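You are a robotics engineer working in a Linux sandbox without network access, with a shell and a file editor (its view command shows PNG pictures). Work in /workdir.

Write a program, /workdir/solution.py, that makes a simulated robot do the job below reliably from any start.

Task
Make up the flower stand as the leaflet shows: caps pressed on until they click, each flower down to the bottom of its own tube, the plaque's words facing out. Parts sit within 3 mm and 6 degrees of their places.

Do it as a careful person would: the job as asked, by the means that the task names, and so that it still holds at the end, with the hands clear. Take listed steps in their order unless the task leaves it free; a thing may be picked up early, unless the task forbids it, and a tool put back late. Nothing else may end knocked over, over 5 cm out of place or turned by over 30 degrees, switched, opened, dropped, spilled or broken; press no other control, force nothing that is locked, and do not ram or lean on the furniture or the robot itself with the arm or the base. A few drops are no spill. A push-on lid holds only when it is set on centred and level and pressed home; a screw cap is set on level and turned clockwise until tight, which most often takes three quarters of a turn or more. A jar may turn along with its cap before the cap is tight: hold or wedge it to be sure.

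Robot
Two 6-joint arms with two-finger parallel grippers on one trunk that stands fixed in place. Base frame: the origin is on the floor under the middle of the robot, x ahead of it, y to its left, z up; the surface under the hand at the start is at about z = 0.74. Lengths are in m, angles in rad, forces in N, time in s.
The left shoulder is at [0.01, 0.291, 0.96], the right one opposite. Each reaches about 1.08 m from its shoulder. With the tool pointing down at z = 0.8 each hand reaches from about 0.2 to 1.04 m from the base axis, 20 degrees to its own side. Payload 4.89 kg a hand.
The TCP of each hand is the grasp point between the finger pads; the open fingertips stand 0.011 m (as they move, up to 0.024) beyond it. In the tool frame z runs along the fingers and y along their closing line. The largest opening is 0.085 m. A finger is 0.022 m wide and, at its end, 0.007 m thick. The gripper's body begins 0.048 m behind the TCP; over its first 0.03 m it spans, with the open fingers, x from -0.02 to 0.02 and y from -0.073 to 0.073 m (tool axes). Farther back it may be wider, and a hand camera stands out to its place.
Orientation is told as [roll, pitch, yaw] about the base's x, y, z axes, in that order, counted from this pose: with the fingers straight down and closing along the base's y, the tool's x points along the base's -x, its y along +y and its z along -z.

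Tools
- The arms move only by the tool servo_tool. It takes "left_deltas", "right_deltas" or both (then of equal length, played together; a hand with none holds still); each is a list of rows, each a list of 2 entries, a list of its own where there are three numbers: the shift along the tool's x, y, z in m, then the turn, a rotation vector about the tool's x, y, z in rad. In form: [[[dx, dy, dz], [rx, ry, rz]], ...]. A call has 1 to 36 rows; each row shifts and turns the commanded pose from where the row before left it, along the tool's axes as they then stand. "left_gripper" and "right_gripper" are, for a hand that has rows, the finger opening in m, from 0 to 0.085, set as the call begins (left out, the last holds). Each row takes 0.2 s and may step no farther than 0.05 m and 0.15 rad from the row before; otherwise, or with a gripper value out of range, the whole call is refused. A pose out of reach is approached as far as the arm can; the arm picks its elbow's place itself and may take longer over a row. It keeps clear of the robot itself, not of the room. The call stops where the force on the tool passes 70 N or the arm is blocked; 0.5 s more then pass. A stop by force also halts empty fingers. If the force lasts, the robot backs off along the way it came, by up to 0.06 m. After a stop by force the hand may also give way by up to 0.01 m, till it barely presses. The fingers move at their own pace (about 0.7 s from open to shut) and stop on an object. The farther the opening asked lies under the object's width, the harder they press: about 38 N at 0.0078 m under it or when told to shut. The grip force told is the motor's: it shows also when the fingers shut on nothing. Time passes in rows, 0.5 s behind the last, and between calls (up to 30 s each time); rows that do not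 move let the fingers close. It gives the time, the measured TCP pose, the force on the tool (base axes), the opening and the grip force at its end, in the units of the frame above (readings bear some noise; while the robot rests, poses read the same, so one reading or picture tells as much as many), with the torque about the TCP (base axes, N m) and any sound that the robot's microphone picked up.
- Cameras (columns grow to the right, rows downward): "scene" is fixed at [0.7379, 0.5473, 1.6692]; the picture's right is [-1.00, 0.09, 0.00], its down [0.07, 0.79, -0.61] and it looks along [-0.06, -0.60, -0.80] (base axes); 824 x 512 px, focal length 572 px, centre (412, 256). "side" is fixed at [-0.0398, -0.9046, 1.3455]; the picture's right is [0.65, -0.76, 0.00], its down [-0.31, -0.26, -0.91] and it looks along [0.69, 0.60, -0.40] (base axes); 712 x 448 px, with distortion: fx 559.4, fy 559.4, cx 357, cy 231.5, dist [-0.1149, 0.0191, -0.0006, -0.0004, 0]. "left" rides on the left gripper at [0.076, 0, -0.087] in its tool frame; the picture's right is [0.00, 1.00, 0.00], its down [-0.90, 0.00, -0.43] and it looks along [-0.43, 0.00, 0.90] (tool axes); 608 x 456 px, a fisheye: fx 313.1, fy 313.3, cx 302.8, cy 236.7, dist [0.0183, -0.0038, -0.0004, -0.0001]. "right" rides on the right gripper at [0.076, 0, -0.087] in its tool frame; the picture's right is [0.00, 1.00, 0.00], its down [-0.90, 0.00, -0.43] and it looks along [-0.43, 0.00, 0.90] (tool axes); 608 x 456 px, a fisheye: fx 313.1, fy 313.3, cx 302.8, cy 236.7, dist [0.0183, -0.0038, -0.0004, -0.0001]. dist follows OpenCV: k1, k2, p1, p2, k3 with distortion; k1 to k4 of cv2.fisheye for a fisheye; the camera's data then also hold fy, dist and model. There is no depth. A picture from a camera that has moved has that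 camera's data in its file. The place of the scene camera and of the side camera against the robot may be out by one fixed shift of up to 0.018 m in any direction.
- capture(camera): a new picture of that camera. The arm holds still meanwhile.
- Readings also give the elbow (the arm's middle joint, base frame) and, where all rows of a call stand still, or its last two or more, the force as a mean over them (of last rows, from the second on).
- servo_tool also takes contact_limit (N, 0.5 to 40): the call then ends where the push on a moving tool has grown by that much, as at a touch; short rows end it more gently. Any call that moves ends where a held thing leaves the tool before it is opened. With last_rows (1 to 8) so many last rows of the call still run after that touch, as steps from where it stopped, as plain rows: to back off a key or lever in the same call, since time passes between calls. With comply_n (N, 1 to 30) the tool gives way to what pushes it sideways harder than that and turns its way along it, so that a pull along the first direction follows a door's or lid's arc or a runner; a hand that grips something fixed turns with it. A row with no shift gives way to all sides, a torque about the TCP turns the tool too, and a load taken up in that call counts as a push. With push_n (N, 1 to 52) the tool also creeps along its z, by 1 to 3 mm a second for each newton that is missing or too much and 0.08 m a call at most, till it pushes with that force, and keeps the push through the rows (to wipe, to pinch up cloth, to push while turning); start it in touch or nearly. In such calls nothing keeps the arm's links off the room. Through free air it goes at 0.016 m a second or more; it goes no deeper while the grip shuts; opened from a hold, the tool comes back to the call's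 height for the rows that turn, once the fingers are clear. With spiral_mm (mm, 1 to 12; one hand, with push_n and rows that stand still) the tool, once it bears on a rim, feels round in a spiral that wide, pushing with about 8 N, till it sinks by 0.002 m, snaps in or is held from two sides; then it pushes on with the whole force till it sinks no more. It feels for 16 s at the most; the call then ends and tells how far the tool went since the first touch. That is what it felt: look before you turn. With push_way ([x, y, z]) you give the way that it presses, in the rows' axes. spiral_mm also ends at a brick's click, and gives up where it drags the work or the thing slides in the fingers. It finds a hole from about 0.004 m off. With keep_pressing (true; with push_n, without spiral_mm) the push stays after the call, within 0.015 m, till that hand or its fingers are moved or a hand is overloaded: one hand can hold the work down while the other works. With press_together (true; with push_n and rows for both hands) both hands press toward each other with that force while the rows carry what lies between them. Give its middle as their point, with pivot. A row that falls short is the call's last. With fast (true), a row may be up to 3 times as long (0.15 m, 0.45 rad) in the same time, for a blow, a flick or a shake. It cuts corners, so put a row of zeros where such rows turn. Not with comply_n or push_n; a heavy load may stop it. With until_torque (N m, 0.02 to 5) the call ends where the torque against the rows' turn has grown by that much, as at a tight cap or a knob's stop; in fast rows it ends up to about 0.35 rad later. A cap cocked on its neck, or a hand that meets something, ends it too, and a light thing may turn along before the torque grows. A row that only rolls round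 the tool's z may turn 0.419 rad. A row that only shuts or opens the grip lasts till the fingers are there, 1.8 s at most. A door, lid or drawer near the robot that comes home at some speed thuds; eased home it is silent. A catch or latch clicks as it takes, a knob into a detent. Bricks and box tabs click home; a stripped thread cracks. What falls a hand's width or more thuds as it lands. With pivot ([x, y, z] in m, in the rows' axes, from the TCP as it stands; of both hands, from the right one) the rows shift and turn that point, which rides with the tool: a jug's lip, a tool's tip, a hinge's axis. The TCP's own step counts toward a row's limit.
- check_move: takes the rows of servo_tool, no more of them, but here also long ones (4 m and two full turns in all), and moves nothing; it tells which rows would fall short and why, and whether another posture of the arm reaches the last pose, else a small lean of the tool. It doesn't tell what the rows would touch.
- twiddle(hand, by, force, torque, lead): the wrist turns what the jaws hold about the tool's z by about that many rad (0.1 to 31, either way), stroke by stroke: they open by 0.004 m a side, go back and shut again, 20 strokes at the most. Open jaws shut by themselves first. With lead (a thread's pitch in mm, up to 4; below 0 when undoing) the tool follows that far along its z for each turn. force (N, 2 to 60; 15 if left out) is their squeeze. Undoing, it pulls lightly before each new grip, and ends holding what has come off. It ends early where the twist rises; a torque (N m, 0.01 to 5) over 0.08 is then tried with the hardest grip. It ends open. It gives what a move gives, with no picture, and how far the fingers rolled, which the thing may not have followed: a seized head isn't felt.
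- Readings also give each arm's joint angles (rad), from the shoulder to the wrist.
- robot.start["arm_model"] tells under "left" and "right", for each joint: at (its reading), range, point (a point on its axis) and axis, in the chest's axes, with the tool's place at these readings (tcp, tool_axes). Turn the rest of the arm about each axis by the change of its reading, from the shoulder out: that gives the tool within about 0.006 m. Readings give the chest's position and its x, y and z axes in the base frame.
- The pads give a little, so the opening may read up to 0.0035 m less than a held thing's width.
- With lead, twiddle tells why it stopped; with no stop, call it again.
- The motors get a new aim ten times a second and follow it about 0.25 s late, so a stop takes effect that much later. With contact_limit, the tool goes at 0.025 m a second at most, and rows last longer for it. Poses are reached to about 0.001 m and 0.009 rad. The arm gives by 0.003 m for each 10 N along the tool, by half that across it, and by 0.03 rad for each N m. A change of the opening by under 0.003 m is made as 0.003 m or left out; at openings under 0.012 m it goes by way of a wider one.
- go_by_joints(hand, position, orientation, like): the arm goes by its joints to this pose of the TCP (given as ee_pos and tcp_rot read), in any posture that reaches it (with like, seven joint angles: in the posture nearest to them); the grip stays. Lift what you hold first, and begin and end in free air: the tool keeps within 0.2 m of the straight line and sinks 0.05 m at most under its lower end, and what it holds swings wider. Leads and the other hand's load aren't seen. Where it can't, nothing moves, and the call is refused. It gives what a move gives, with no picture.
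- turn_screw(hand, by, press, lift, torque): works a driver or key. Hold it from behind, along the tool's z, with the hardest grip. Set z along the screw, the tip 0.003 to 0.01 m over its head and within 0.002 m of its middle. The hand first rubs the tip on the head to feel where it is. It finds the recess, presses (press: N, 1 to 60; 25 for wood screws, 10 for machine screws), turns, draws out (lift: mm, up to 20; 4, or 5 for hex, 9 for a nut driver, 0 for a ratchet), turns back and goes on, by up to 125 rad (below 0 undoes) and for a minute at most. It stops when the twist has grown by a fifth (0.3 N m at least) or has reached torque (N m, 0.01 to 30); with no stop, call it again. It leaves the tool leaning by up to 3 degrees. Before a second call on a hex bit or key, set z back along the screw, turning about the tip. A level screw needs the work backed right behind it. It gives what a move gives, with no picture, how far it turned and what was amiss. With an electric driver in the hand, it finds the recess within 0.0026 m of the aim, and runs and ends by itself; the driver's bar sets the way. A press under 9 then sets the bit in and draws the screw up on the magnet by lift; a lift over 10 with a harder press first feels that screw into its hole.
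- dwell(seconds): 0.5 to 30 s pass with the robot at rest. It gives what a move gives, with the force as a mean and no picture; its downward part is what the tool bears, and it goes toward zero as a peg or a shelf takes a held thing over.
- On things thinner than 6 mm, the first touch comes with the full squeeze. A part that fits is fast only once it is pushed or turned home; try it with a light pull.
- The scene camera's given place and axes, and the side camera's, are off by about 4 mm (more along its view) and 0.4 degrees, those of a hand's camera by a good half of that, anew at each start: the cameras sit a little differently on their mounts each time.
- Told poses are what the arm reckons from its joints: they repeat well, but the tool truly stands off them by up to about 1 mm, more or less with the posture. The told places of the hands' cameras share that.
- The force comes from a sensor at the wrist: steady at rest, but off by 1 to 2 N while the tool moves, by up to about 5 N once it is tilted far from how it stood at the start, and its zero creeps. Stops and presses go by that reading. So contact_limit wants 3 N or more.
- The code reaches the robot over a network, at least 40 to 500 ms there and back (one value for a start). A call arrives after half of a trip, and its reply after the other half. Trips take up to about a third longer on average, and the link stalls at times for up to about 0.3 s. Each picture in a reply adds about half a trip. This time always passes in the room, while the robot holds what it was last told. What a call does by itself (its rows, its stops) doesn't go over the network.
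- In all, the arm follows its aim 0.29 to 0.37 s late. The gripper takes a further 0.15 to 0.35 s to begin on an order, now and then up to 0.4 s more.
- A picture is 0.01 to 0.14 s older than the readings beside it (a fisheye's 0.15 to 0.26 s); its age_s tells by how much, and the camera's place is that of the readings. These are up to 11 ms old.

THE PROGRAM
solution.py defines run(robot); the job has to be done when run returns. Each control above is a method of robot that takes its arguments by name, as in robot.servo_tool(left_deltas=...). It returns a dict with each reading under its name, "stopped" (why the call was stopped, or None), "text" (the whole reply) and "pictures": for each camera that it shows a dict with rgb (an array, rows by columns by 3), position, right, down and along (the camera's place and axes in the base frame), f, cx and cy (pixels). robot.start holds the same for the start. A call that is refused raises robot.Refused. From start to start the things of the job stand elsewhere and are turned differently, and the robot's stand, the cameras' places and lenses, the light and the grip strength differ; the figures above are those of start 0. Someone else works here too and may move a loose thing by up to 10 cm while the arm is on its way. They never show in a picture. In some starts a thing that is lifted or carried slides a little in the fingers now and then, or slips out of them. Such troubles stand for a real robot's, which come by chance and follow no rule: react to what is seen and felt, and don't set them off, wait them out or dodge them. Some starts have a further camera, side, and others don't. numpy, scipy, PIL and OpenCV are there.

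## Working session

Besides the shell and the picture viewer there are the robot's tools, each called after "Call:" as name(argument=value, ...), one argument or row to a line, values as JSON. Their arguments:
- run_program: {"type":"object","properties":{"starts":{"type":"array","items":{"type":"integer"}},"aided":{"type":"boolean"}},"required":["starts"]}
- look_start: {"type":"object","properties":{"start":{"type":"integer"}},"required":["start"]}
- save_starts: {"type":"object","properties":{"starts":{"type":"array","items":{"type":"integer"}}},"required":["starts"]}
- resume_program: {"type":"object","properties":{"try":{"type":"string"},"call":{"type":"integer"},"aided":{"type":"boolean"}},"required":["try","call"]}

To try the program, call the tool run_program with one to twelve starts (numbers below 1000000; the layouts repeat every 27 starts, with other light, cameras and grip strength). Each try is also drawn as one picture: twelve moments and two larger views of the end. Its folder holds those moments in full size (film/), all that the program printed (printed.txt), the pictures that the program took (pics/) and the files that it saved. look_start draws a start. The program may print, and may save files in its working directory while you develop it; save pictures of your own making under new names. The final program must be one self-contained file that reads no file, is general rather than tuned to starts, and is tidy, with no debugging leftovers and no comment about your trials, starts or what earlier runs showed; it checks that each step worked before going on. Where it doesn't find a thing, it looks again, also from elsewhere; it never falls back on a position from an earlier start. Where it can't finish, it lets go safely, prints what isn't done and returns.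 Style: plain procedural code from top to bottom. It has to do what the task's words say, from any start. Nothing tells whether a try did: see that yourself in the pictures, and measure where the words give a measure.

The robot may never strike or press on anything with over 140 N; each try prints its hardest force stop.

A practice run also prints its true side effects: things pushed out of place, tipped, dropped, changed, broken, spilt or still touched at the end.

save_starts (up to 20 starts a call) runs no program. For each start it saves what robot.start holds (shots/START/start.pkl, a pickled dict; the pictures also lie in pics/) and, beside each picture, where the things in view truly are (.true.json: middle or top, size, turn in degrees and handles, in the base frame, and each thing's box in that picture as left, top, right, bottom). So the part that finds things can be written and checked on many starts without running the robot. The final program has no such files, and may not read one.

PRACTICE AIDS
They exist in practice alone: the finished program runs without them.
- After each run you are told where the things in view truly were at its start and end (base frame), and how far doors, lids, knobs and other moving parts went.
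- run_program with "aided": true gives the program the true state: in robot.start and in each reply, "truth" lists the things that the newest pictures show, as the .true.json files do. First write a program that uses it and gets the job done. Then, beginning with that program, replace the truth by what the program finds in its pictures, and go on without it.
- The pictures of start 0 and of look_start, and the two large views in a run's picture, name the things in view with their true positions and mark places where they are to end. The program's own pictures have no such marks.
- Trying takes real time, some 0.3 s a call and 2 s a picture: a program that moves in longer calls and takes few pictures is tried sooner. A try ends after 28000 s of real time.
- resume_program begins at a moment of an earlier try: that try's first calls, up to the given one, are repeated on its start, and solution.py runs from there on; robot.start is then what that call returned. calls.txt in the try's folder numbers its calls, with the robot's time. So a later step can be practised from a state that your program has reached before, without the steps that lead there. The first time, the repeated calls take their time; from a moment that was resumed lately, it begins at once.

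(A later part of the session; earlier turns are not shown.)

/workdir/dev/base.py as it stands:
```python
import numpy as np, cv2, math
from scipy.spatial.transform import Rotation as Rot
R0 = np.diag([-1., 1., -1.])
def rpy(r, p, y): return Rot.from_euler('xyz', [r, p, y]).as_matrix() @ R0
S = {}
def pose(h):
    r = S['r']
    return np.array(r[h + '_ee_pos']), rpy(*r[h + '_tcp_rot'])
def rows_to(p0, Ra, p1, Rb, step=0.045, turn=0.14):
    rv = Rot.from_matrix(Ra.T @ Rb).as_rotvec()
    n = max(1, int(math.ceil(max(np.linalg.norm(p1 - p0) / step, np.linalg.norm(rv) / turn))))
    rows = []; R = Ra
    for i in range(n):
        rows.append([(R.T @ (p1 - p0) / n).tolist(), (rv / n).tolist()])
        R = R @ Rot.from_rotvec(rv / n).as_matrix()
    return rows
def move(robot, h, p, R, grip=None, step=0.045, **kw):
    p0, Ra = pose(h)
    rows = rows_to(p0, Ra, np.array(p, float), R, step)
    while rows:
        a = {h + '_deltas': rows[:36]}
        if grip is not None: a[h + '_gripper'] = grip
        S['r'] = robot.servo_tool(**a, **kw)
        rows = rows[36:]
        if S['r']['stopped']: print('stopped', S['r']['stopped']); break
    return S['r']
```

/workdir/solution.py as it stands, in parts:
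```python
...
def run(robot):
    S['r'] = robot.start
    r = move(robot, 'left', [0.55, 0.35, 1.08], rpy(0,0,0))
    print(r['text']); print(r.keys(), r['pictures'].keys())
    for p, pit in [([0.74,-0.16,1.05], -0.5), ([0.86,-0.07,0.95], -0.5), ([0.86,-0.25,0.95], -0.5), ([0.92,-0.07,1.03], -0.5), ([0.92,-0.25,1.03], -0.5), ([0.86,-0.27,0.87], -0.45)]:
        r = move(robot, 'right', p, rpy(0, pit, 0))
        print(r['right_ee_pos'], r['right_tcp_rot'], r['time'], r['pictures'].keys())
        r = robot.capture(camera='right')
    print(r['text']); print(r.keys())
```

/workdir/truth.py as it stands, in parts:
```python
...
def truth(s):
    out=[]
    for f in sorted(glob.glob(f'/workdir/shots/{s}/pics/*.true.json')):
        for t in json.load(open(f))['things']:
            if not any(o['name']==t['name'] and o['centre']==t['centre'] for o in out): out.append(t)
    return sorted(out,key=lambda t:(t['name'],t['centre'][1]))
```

View /workdir/pics/a.png

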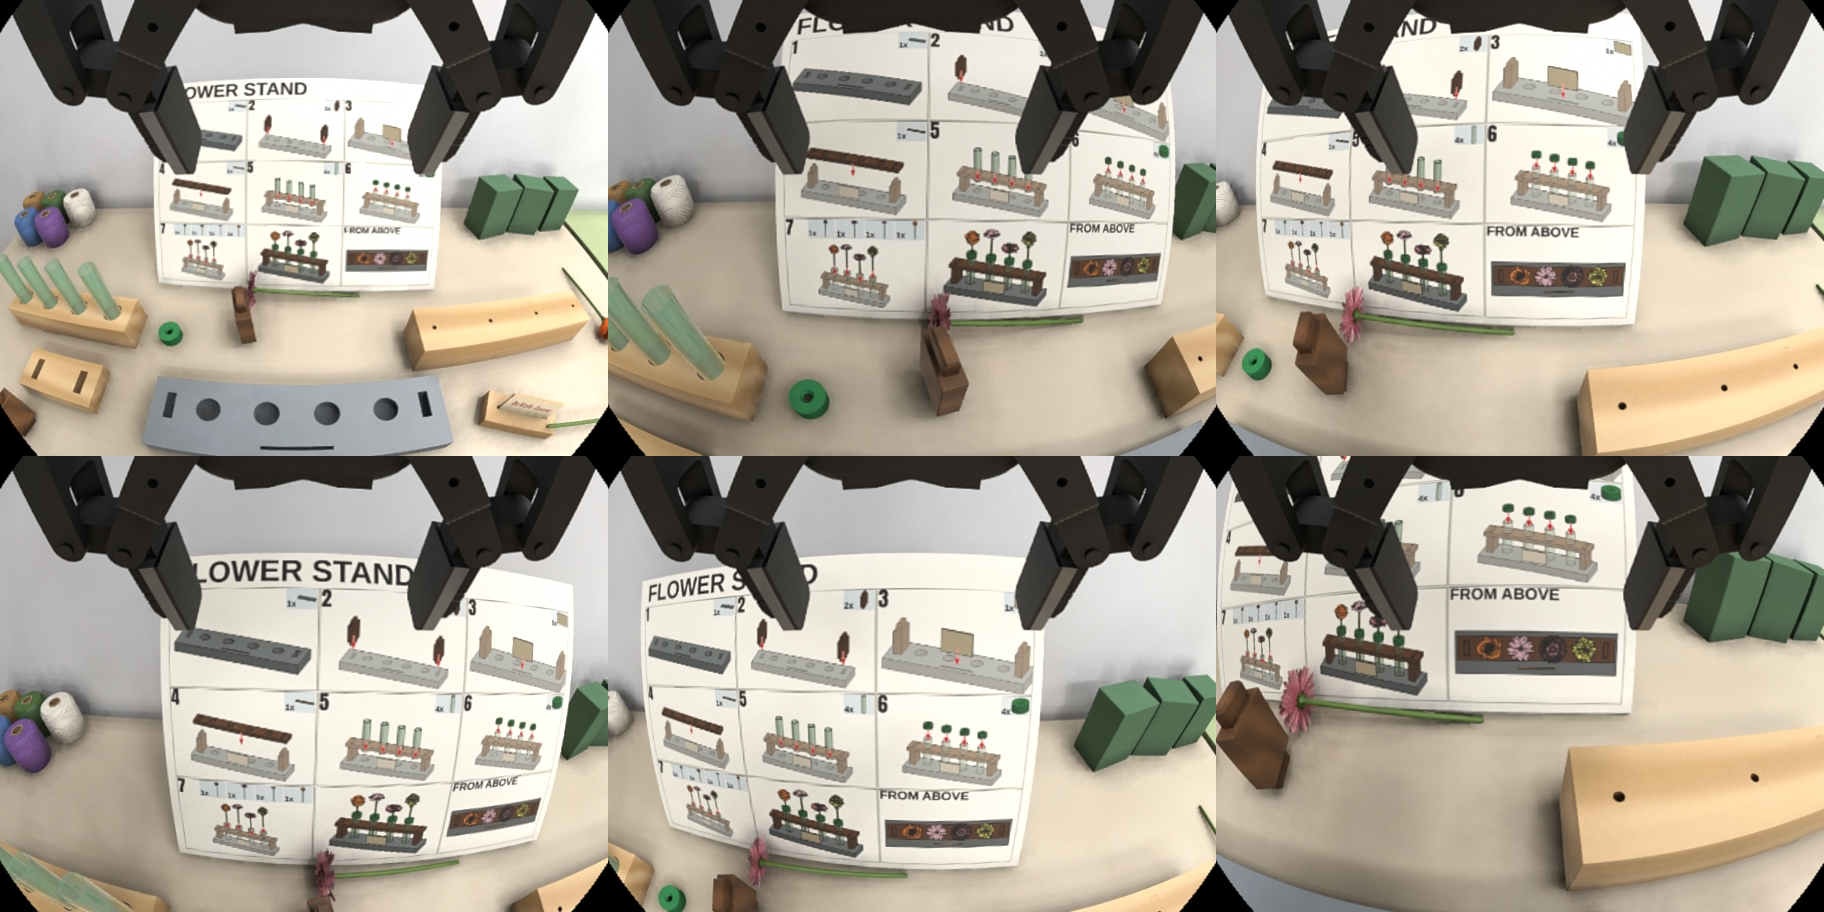

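View /workdir/runs/004_start0/film.png

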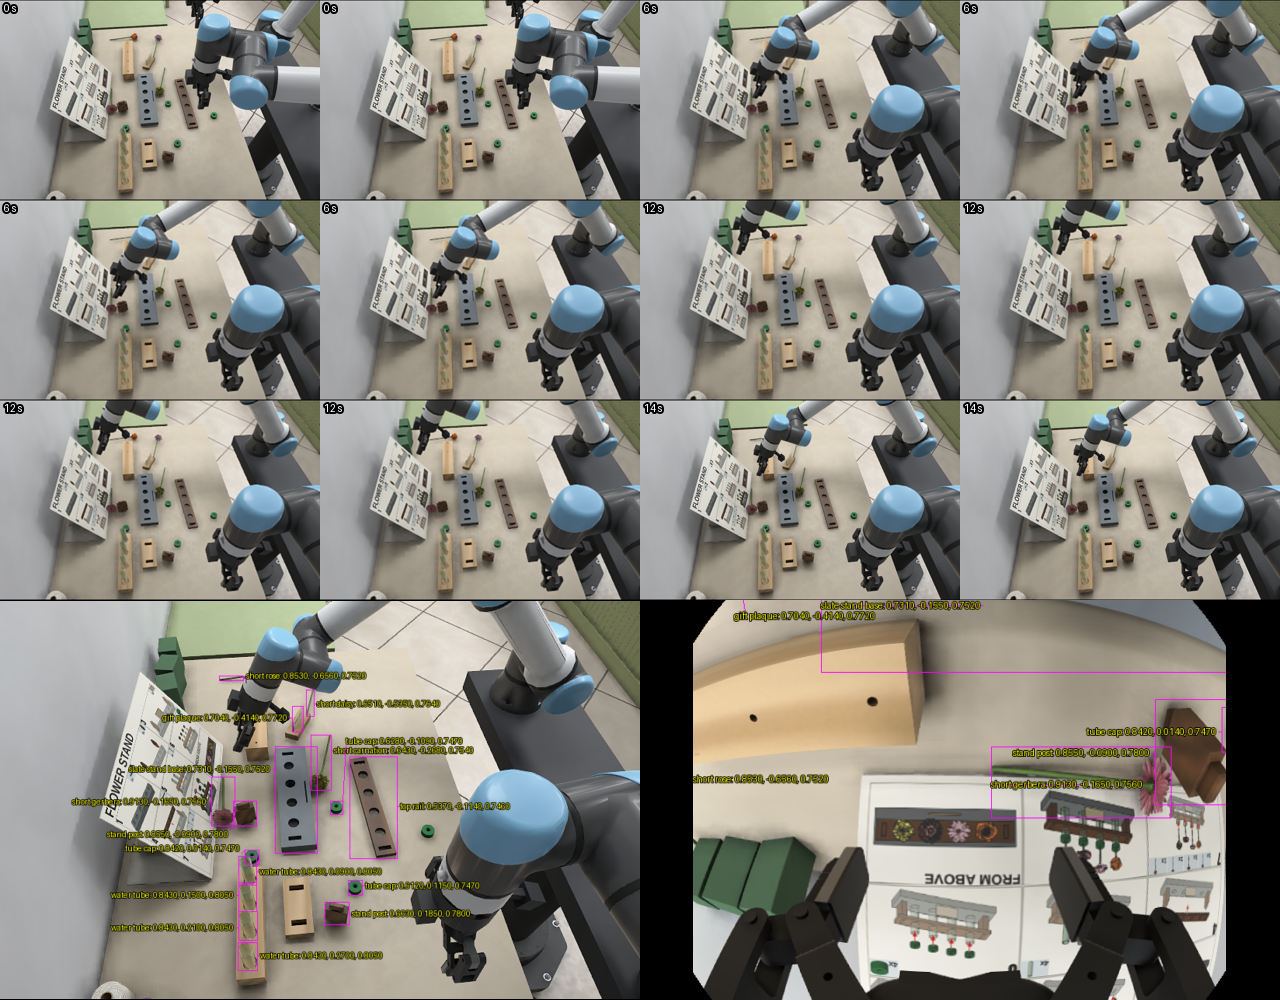

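```bash
cd /workdir; cat > dev/cam.py <<'E'
import numpy as np, cv2, json, pickle
def load(path):
    c=json.load(open(path[:-4]+'.json')); c['rgb']=cv2.imread(path)[:,:,::-1].copy()
    for k in('position','right','down','along'): c[k]=np.array(c[k],float)
    return c
def start(s): return pickle.load(open(f'/workdir/shots/{s}/start.pkl','rb'))
def project(c,P):
    P=np.asarray(P,float); d=P-c['position']
    x,y,z=d@c['right'],d@c['down'],d@c['along']
    fy=c.get('fy',c['f'])
    if c.get('model')=='fisheye':
        r=np.hypot(x,y)+1e-12; t=np.arctan2(r,z); k=c['dist']; t2=t*t
        s=t*(1+t2*(k[0]+t2*(k[1]+t2*(k[2]+t2*k[3]))))/r
        u,v=x*s,y*s
    else:
        u,v=x/z,y/z
        if c.get('model')=='radial':
            k=c['dist']; r2=u*u+v*v; g=1+r2*(k[0]+r2*(k[1]+r2*k[4]))
            u,v=u*g+2*k[2]*u*v+k[3]*(r2+2*u*u),v*g+k[2]*(r2+2*v*v)+2*k[3]*u*v
    return np.stack([c['cx']+c['f']*u,c['cy']+fy*v],-1)
def rays(c,uv):
    uv=np.asarray(uv,float); fy=c.get('fy',c['f'])
    x=(uv[...,0]-c['cx'])/c['f']; y=(uv[...,1]-c['cy'])/fy
    if c.get('model')=='fisheye':
        k=c['dist']; r=np.hypot(x,y)+1e-12; t=r.copy()
        for _ in range(6):
            t2=t*t; t=r/(1+t2*(k[0]+t2*(k[1]+t2*(k[2]+t2*k[3]))))
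        x,y,z=x/r*np.sin(t),y/r*np.sin(t),np.cos(t)
    else:
        if c.get('model')=='radial':
            k=c['dist']; x0,y0=x.copy(),y.copy()
            for _ in range(10):
                r2=x*x+y*y; g=1+r2*(k[0]+r2*(k[1]+r2*k[4]))
                x,y=(x0-2*k[2]*x*y-k[3]*(r2+2*x*x))/g,(y0-k[2]*(r2+2*y*y)-2*k[3]*x*y)/g
        z=np.ones_like(x)
    d=x[...,None]*c['right']+y[...,None]*c['down']+z[...,None]*c['along']
    return d/np.linalg.norm(d,axis=-1,keepdims=True)
def onplane(c,uv,z):
    d=rays(c,uv); return c['position']+d*((z-c['position'][2])/d[...,2])[...,None]
def warp(c,origin,ex,ey,w,h,interp=cv2.INTER_CUBIC):
    j,i=np.meshgrid(np.arange(w),np.arange(h))
    P=np.asarray(origin)+j[...,None]*np.asarray(ex)+i[...,None]*np.asarray(ey)
    uv=project(c,P).astype(np.float32)
    return cv2.remap(c['rgb'],uv[...,0],uv[...,1],interp)
E
python3 - <<'E'
import sys; sys.path.insert(0,'/workdir/dev'); sys.path.insert(0,'/workdir')
from cam import *; from truth import *
ims=[]
for s in range(30):
    d=start(s); T=truth(s)
    t=[t for t in T if t['name']=='water tube']; m=np.mean([x['centre'] for x in t],0)
    b=[t for t in T if 'base' in t['name']][0]
    print(s,np.round(m,3),t[0]['yaw'],np.round(m-b['centre'],3), d['pictures']['side']['position'])
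    c=min([d['pictures'][k] for k in('scene','side')],key=lambda c:np.linalg.norm(c['position']-np.array([0.2,-0.3,1.3])))
    o=m+np.array([0.09,-0.35,0]); o[2]=0.74
    up=np.array([0.5,0,0.866])
    im=warp(c,o+up*0.2+np.array([0,0.05,0]),np.array([0,-0.001,0]),-up*0.001,300,240)
    im=im[:,:,::-1].copy(); cv2.putText(im,str(s),(5,25),0,1,(0,0,255),2); ims.append(im)
cv2.imwrite('/workdir/pics/a.png',np.vstack([np.hstack(ims[i*6:i*6+6]) for i in range(5)]))
E
```

```text
0 [0.843 0.18  0.805] -90.0 [0.112 0.335 0.053] [-0.0398 -0.9046  1.3455]
1 [0.749 0.293 0.805] -87.0 [0.129 0.346 0.053] [ 0.2011 -0.938   1.2682]
2 [0.747 0.291 0.805] -84.0 [0.14  0.238 0.053] [ 0.065  -0.9592  1.1068]
3 [0.737 0.229 0.805] -96.0 [0.127 0.286 0.053] [0.1184 0.7319 1.2604]
4 [0.902 0.355 0.805] -90.0 [0.143 0.339 0.053] [ 0.403  -0.9674  1.299 ]
5 [0.888 0.193 0.805] -86.0 [0.114 0.27  0.053] [0.5502 0.7943 1.3134]
6 [0.774 0.207 0.805] -86.0 [0.108 0.352 0.053] [ 0.0578 -0.9786  1.2135]
7 [0.738 0.408 0.805] -99.0 [0.128 0.314 0.053] [ 0.1516 -0.9073  1.1931]
8 [0.844 0.318 0.805] -87.0 [0.148 0.338 0.053] [ 0.2564 -0.8135  1.2371]
9 [0.786 0.285 0.805] -95.0 [0.132 0.35  0.053] [ 0.0995 -0.8806  1.1075]
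10 [0.826 0.2   0.805] -92.0 [0.143 0.324 0.053] [0.2279 0.6735 1.3311]
11 [0.909 0.324 0.805] -90.0 [0.166 0.308 0.053] [ 0.0841 -0.6683  1.1436]
12 [0.85  0.207 0.805] -93.0 [0.147 0.294 0.053] [ 0.1786 -0.9889  1.2605]
13 [0.778 0.357 0.805] -93.0 [0.135 0.304 0.053] [ 0.0773 -1.2766  1.2035]
14 [0.835 0.234 0.805] -84.0 [0.135 0.332 0.053] [0.3156 1.0918 1.235 ]
15 [0.746 0.235 0.805] -94.0 [0.151 0.331 0.053] [ 0.3044 -1.098   1.3057]
16 [0.727 0.302 0.805] -85.0 [0.219 0.21  0.053] [ 0.2507 -0.8807  1.2905]
17 [0.798 0.223 0.805] -94.0 [0.128 0.368 0.053] [0.2598 0.8362 1.2563]
18 [0.848 0.391 0.805] -84.0 [0.118 0.36  0.053] [-0.1629 -1.0896  1.341 ]
19 [0.786 0.242 0.805] -98.0 [0.126 0.314 0.053] [-0.3011 -1.0937  1.4614]
20 [0.837 0.292 0.805] -94.0 [0.115 0.316 0.053] [-0.0832 -0.724   1.3407]
21 [0.783 0.232 0.805] -89.0 [0.128 0.319 0.053] [0.2009 0.8278 1.2612]
22 [0.842 0.311 0.805] -91.0 [0.109 0.26  0.053] [ 0.2648 -0.9735  1.1335]
23 [0.886 0.378 0.805] -96.0 [0.136 0.289 0.053] [ 0.1217 -0.7489  1.2956]
24 [0.856 0.324 0.805] -91.0 [0.143 0.287 0.053] [ 4.000e-04 -7.792e-01  1.255e+00]
25 [0.844 0.316 0.805] -97.0 [0.132 0.276 0.053] [ 0.4118 -0.8693  1.164 ]
26 [0.739 0.318 0.805] -92.0 [0.123 0.267 0.053] [0.058  0.7194 1.2503]
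27 [0.843 0.18  0.805] -90.0 [0.112 0.335 0.053] [0.0389 0.6144 1.2341]
28 [0.749 0.293 0.805] -87.0 [0.129 0.346 0.053] [ 0.2134 -0.9215  1.3191]
29 [0.747 0.291 0.805] -84.0 [0.14  0.237 0.053] [0.0308 0.8162 1.2589]
```

View /workdir/pics/a.png

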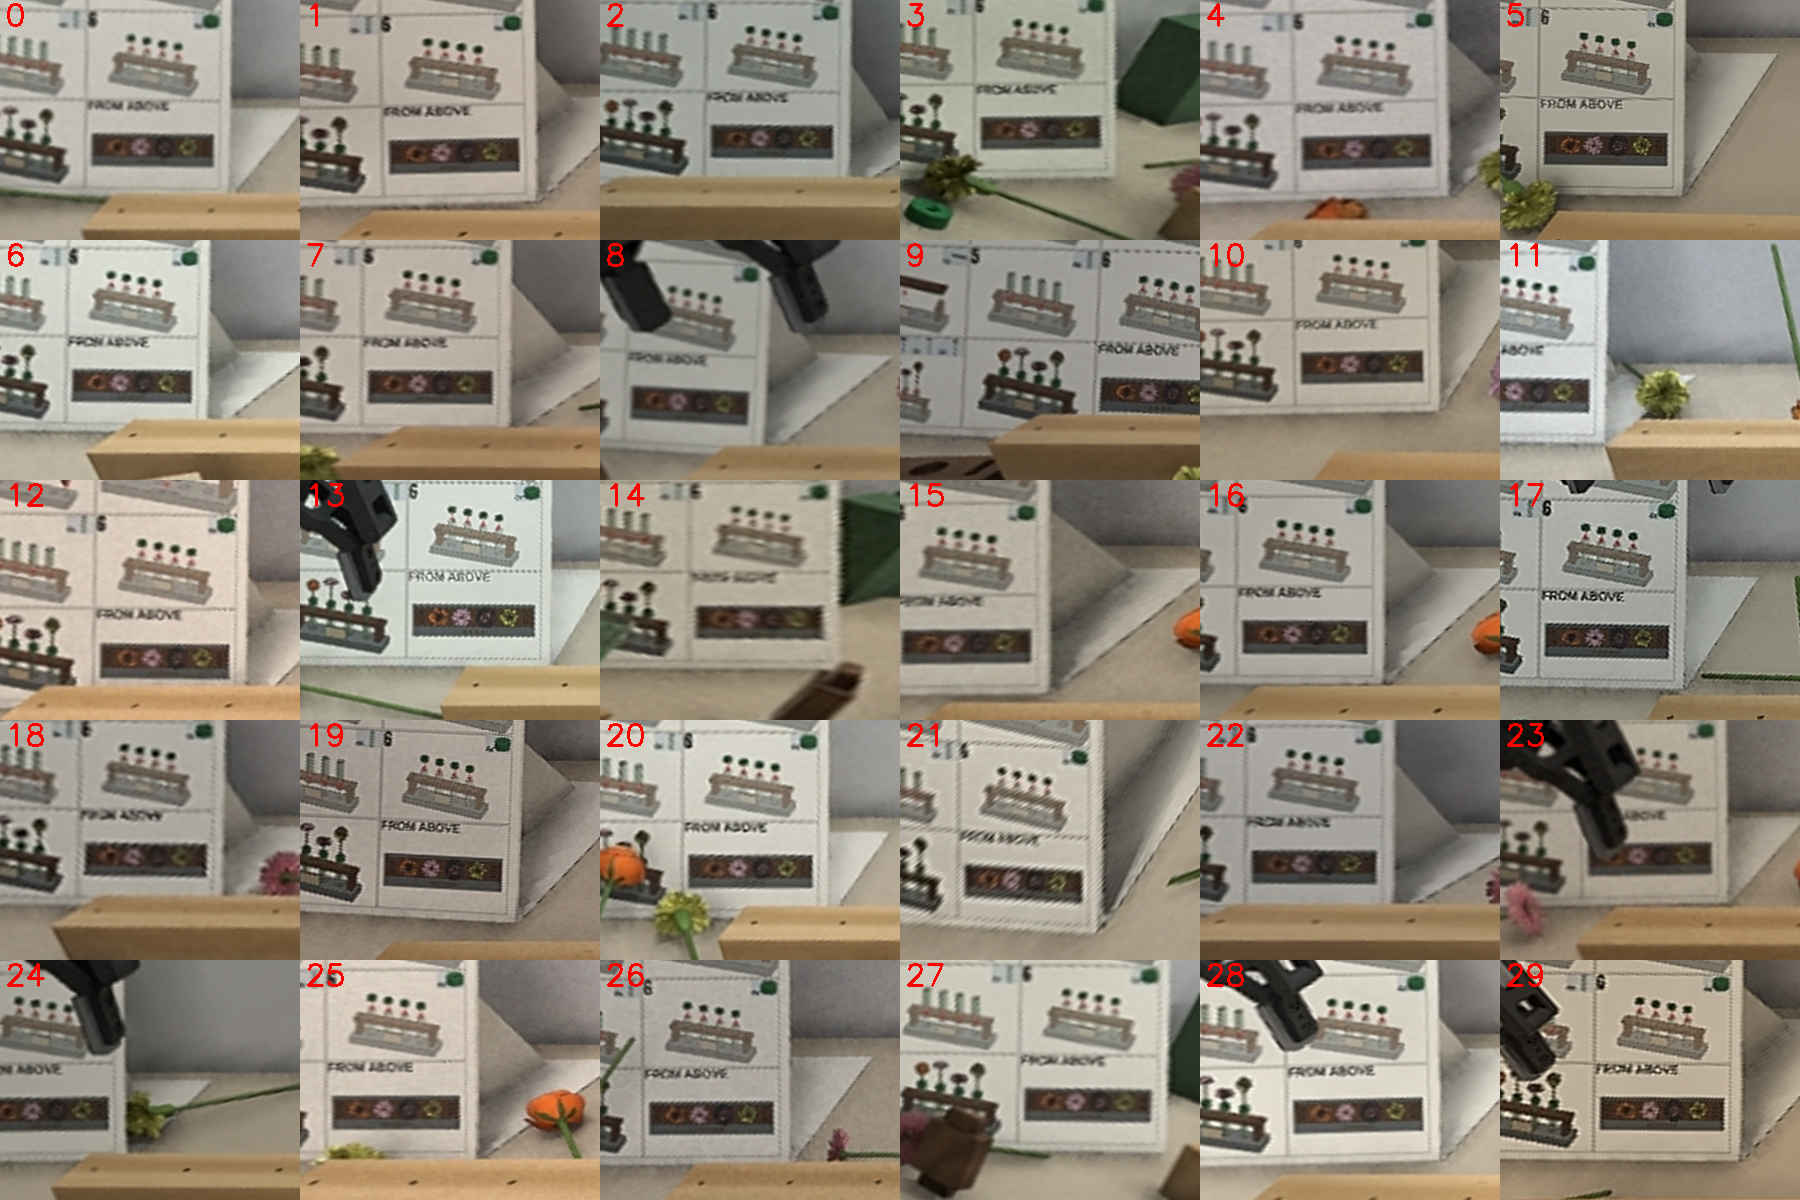

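```bash
cd /workdir; cat dev/base.py > solution.py; cat >> solution.py <<'E'
CAM=np.array([0.076,0,-0.087]); AL=np.array([-0.43,0,0.903])
def look(robot,h,target,dist,pitch,yaw=0.0):
    R=rpy(0,pitch,yaw)
    p=np.array(target)-R@AL*dist-R@CAM
    p0,_=pose(h)
    zz=max(p[2],p0[2],0.93)
    move(robot,h,[p0[0],p0[1],zz],pose(h)[1]); move(robot,h,[p[0],p[1],zz],R)
    r=move(robot,h,p,R)
    robot.dwell(seconds=0.5)
    robot.capture(camera=h)
    print(target,r[h+'_ee_pos'],r[h+'_tcp_rot'])
def run(robot):
    S['r'] = robot.start
    r = move(robot, 'left', [0.45, 0.5, 1.08], rpy(0,0,0))
    look(robot,'right',[0.731,-0.155,0.764],0.22,0.44)
    look(robot,'right',[0.731,-0.06,0.764],0.15,0.44)
    look(robot,'right',[0.731,-0.25,0.764],0.15,0.44)
    look(robot,'right',[0.537,-0.114,0.752],0.22,0.44)
    look(robot,'right',[0.537,-0.02,0.752],0.15,0.44)
    look(robot,'right',[0.628,-0.109,0.754],0.13,0.44)
    look(robot,'right',[0.704,-0.414,0.78],0.16,-0.2,-0.47)
    look(robot,'right',[0.651,-0.535,0.76],0.18,0.44)
    look(robot,'right',[0.853,-0.656,0.76],0.18,0.44,-1.57)
    r = move(robot, 'right', [0.45, -0.5, 1.08], rpy(0,0,0))
    look(robot,'left',[0.663,0.185,0.79],0.19,-0.5,-0.33)
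    look(robot,'left',[0.663,0.185,0.79],0.19,-0.5,-1.9)
    look(robot,'left',[0.663,0.185,0.82],0.14,0.44,-0.33)
    look(robot,'left',[0.843,0.18,0.82],0.20,-0.6)
    look(robot,'left',[0.843,0.18,0.86],0.16,0.44)
    look(robot,'left',[0.612,0.115,0.75],0.16,-0.3)
E
```

```text
(no output)
```

Call:
run_program(
  starts=[0],
)

```text
start 0: the program ran to its end; ended at 97 s after 77 calls; force stops 0; side effects: none; picture: runs/005_start0/film.png
truly, at the start (base frame, m): slate stand base middle [0.731, -0.155, 0.752], turned -90.0 degrees; stand post middle [0.855, -0.09, 0.78], turned -75.0 degrees; stand post middle [0.663, 0.185, 0.78], turned -109.0 degrees; top rail middle [0.537, -0.114, 0.746], turned -86.0 degrees; water tube middle [0.843, 0.27, 0.805], turned -90.0 degrees; short rose middle [0.853, -0.656, 0.752], turned -93.0 degrees; water tube middle [0.843, 0.21, 0.805], turned -90.0 degrees; short daisy middle [0.651, -0.535, 0.764], turned -14.0 degrees; water tube middle [0.843, 0.15, 0.805], turned -90.0 degrees; short gerbera middle [0.913, -0.165, 0.756], turned -172.0 degrees; water tube middle [0.843, 0.09, 0.805], turned -90.0 degrees; short carnation middle [0.643, -0.268, 0.754], turned 172.0 degrees; gift plaque middle [0.704, -0.414, 0.772], turned -117.0 degrees; tube cap middle [0.612, 0.115, 0.747], turned 71.0 degrees; tube cap middle [0.628, -0.109, 0.747], turned 3.0 degrees; tube cap middle [0.842, 0.014, 0.747], turned 0.0 degrees
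truly, at the end (base frame, m): slate stand base middle [0.731, -0.155, 0.752], turned -90.0 degrees; stand post middle [0.855, -0.09, 0.78], turned -75.0 degrees; stand post middle [0.663, 0.185, 0.78], turned -109.0 degrees; top rail middle [0.537, -0.114, 0.746], turned -86.0 degrees; water tube middle [0.843, 0.27, 0.805], turned -90.0 degrees; short rose middle [0.853, -0.656, 0.752], turned -93.0 degrees; water tube middle [0.843, 0.21, 0.805], turned -90.0 degrees; short daisy middle [0.651, -0.535, 0.764], turned -14.0 degrees; water tube middle [0.843, 0.15, 0.805], turned -90.0 degrees; short gerbera middle [0.913, -0.165, 0.756], turned -172.0 degrees; water tube middle [0.843, 0.09, 0.805], turned -90.0 degrees; short carnation middle [0.642, -0.272, 0.754], turned 172.0 degrees; gift plaque middle [0.704, -0.414, 0.772], turned -117.0 degrees; tube cap middle [0.612, 0.115, 0.747], turned 71.0 degrees; tube cap middle [0.628, -0.109, 0.747], turned 3.0 degrees; tube cap middle [0.842, 0.014, 0.747], turned 0.0 degrees
[0.731, -0.155, 0.764] [0.76, -0.1553, 0.8726] [0.0, 0.447, -0.007]
[0.731, -0.06, 0.764] [0.7616, -0.0598, 0.8031] [0.0, 0.445, 0.002]
[0.731, -0.25, 0.764] [0.7621, -0.25, 0.8025] [0.002, 0.443, 0.002]
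[0.537, -0.114, 0.752] [0.5677, -0.1142, 0.86] [-0.009, 0.445, -0.01]
[0.537, -0.02, 0.752] [0.5683, -0.02, 0.7914] [0.002, 0.445, 0.002]
[0.628, -0.109, 0.754] [0.6591, -0.1097, 0.772] [-0.002, 0.443, -0.001]
[0.704, -0.414, 0.78] [0.7004, -0.4129, 0.8384] [0.0, -0.204, -0.47]
[0.651, -0.535, 0.76] [0.6821, -0.5351, 0.8283] [-0.002, 0.447, 0.0]
[0.853, -0.656, 0.76] [0.8538, -0.6873, 0.8284] [-0.002, 0.442, -1.569]
[0.663, 0.185, 0.79] [0.6208, 0.1993, 0.861] [0.003, -0.502, -0.33]
[0.663, 0.185, 0.79] [0.6779, 0.2282, 0.8612] [-0.002, -0.501, -1.899]
[0.663, 0.185, 0.82] [0.6931, 0.1751, 0.849] [-0.002, 0.441, -0.326]
[0.843, 0.18, 0.82] [0.782, 0.1798, 0.891] [-0.001, -0.604, 0.0]
[0.843, 0.18, 0.86] [0.8569, 0.1797, 0.9286] [0.005, 0.255, -0.002]
[0.612, 0.115, 0.75] [0.6024, 0.1152, 0.8074] [-0.003, -0.295, 0.005]
```

```bash
cd /workdir; cat > dev/mont.py <<'E'
import cv2,glob,numpy as np,sys
def mont(files,cols,out='/workdir/pics/a.png',rot=True,scale=1.0,crop=None,label=True):
    ims=[]
    for x in files:
        im=cv2.imread(x) if isinstance(x,str) else x
        if crop: im=im[crop[1]:crop[3],crop[0]:crop[2]]
        if rot: im=cv2.rotate(im,cv2.ROTATE_180)
        if scale!=1: im=cv2.resize(im,None,fx=scale,fy=scale,interpolation=cv2.INTER_CUBIC if scale>1 else cv2.INTER_AREA)
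        im=np.ascontiguousarray(im)
        if label and isinstance(x,str): cv2.putText(im,x.split('/')[-1][:-4],(5,18),0,0.6,(0,0,255),2)
        ims.append(im)
    H=max(i.shape[0] for i in ims);W=max(i.shape[1] for i in ims)
    ims=[cv2.copyMakeBorder(i,0,H-i.shape[0],0,W-i.shape[1],0) for i in ims]
    while len(ims)%cols: ims.append(np.zeros_like(ims[0]))
    cv2.imwrite(out,np.vstack([np.hstack(ims[i:i+cols]) for i in range(0,len(ims),cols)]))
E
python3 -c "
import sys; sys.path.insert(0,'dev'); from mont import *
f=[x for x in sorted(glob.glob('runs/005_start0/pics/*.png')) if '/000' not in x]
print(f)
mont(f[:9],3); mont(f[9:],3,'pics/b.png')"
```

```text
['runs/005_start0/pics/007_right.png', 'runs/005_start0/pics/013_right.png', 'runs/005_start0/pics/019_right.png', 'runs/005_start0/pics/025_right.png', 'runs/005_start0/pics/031_right.png', 'runs/005_start0/pics/037_right.png', 'runs/005_start0/pics/043_right.png', 'runs/005_start0/pics/049_right.png', 'runs/005_start0/pics/055_right.png', 'runs/005_start0/pics/063_left.png', 'runs/005_start0/pics/069_left.png', 'runs/005_start0/pics/075_left.png', 'runs/005_start0/pics/081_left.png', 'runs/005_start0/pics/087_left.png', 'runs/005_start0/pics/093_left.png']
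```

View /workdir/pics/a.png

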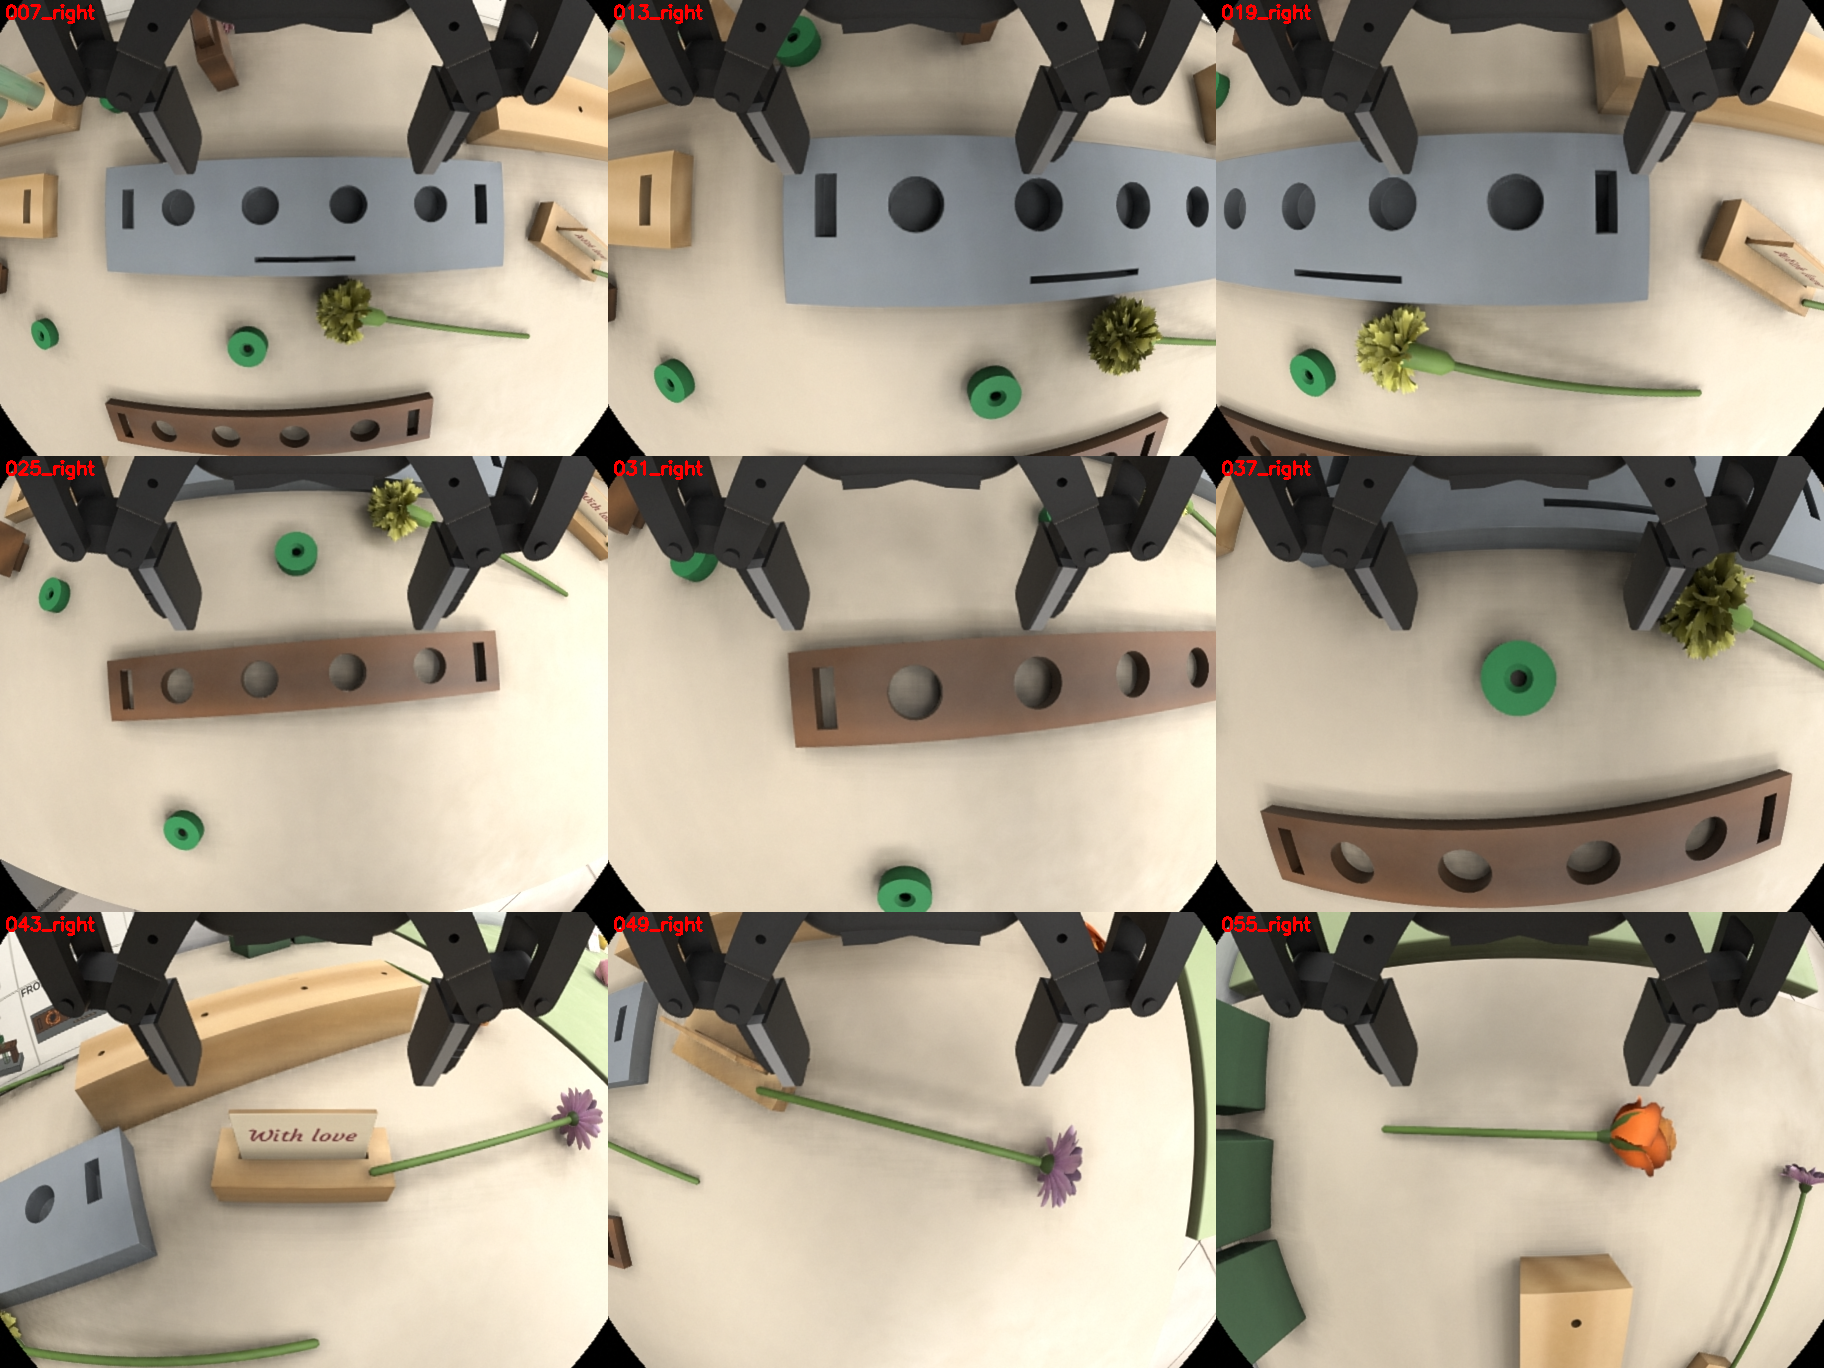

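View /workdir/pics/b.png

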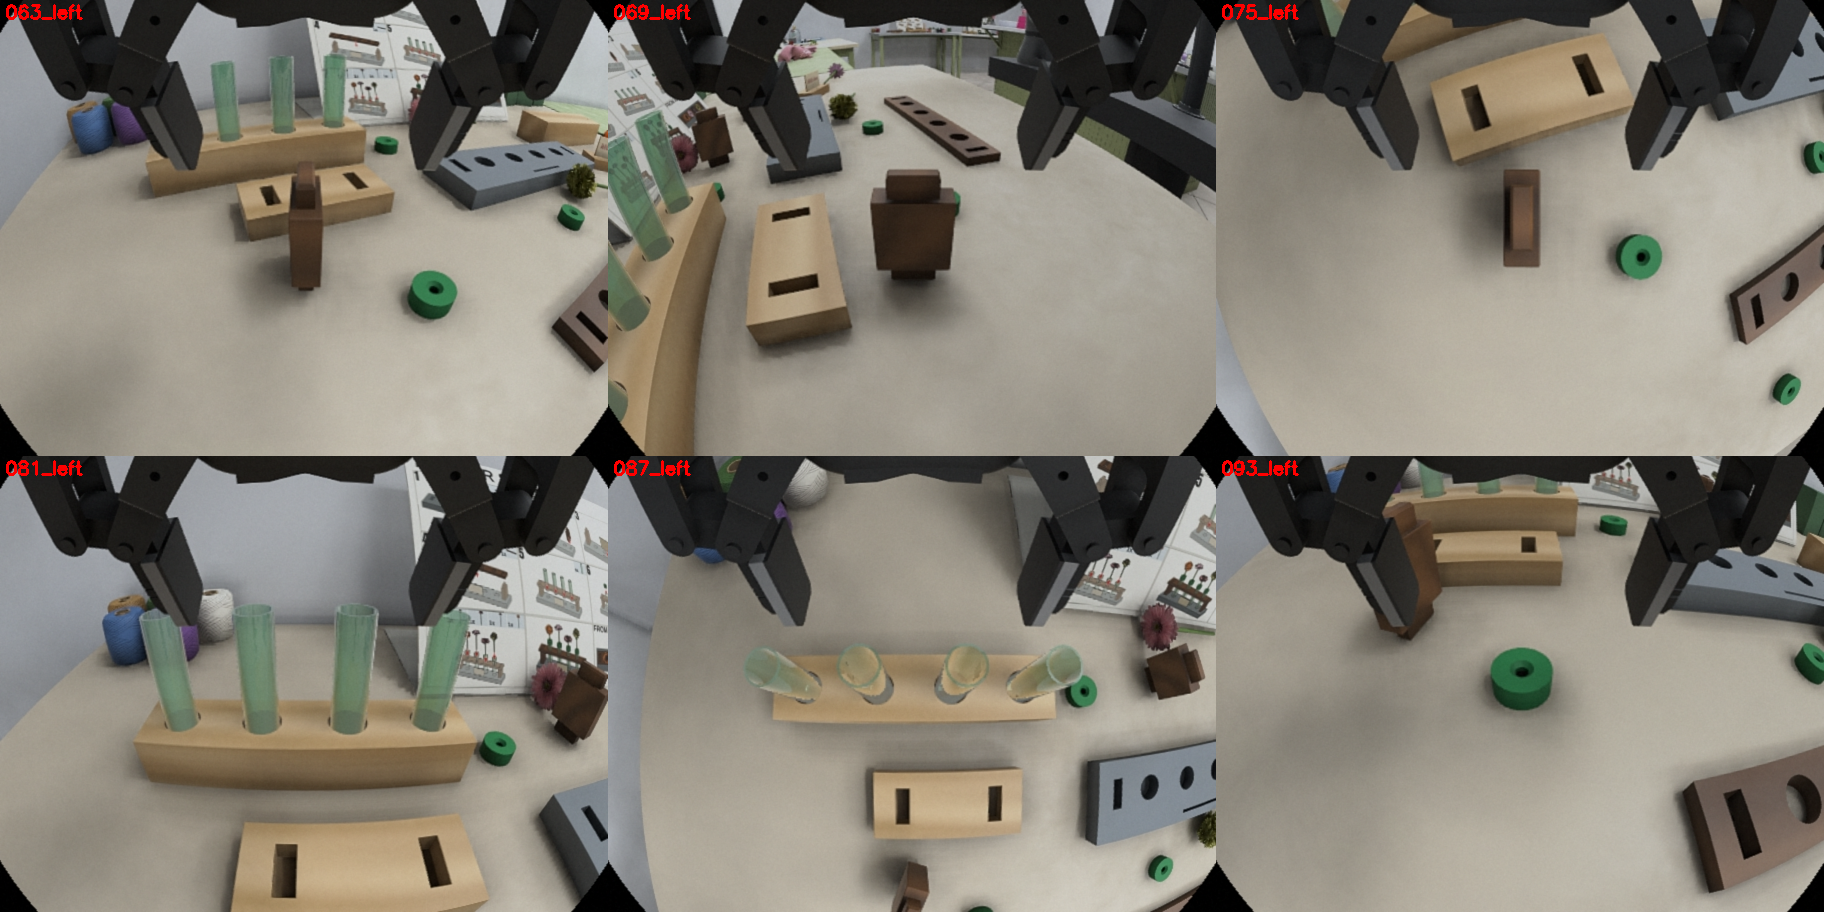

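```bash
cd /workdir; cat > dev/m1.py <<'E'
import sys; sys.path.insert(0,'dev'); from cam import *; from mont import *
def rect(f,c0,yaw,w,h,res=0.00025,ez=False,grid=True):
    c=load(f); a=np.radians(yaw); ex=np.array([np.cos(a),np.sin(a),0]); ey=np.array([np.sin(a),-np.cos(a),0])
    if ez: ey=np.array([0,0,-1.])
    W,H=int(w/res),int(h/res)
    im=warp(c,np.array(c0)-ex*w/2-ey*h/2,ex*res,ey*res,W,H)[:,:,::-1].copy()
    if grid:
      for k in range(-20,21):
        x=int(round(W/2+k*0.01/res)); y=int(round(H/2+k*0.01/res))
        cv2.line(im,(x,0),(x,12 if k%5 else 24),(0,0,255),1); cv2.line(im,(0,y),(12 if k%5 else 24,y),(0,0,255),1)
    return im
if __name__=='__main__':
    d='runs/005_start0/pics/'
    a=rect(d+'007_right.png',[0.731,-0.155,0.764],-90,0.35,0.1,0.0002)
    b=rect(d+'025_right.png',[0.537,-0.114,0.752],-86,0.35,0.07,0.0002)
    p=[rect(d+'037_right.png',[0.628,-0.109,0.754],-90,0.05,0.1,0.0002),
    rect(d+'075_left.png',[0.663,0.185,0.821],-109,0.04,0.1,0.0002),
    rect(d+'069_left.png',np.array([0.663,0.185,0.78])+0.009*np.array([0.326,0.945,0]),161,0.07,0.1,0.0002,True),
    rect(d+'063_left.png',np.array([0.663,0.185,0.78])+0.024*np.array([-0.945,0.326,0]),-109,0.04,0.1,0.0002,True),
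    rect(d+'043_right.png',[0.704,-0.414,0.772],-117,0.15,0.1,0.0002,True)]
    cv2.imwrite('pics/a.png',np.vstack([a[:,:1745],b[:,:1745],np.hstack(p)[:,:1745]]))
E
python3 dev/m1.py
```

```text
(no output)
```

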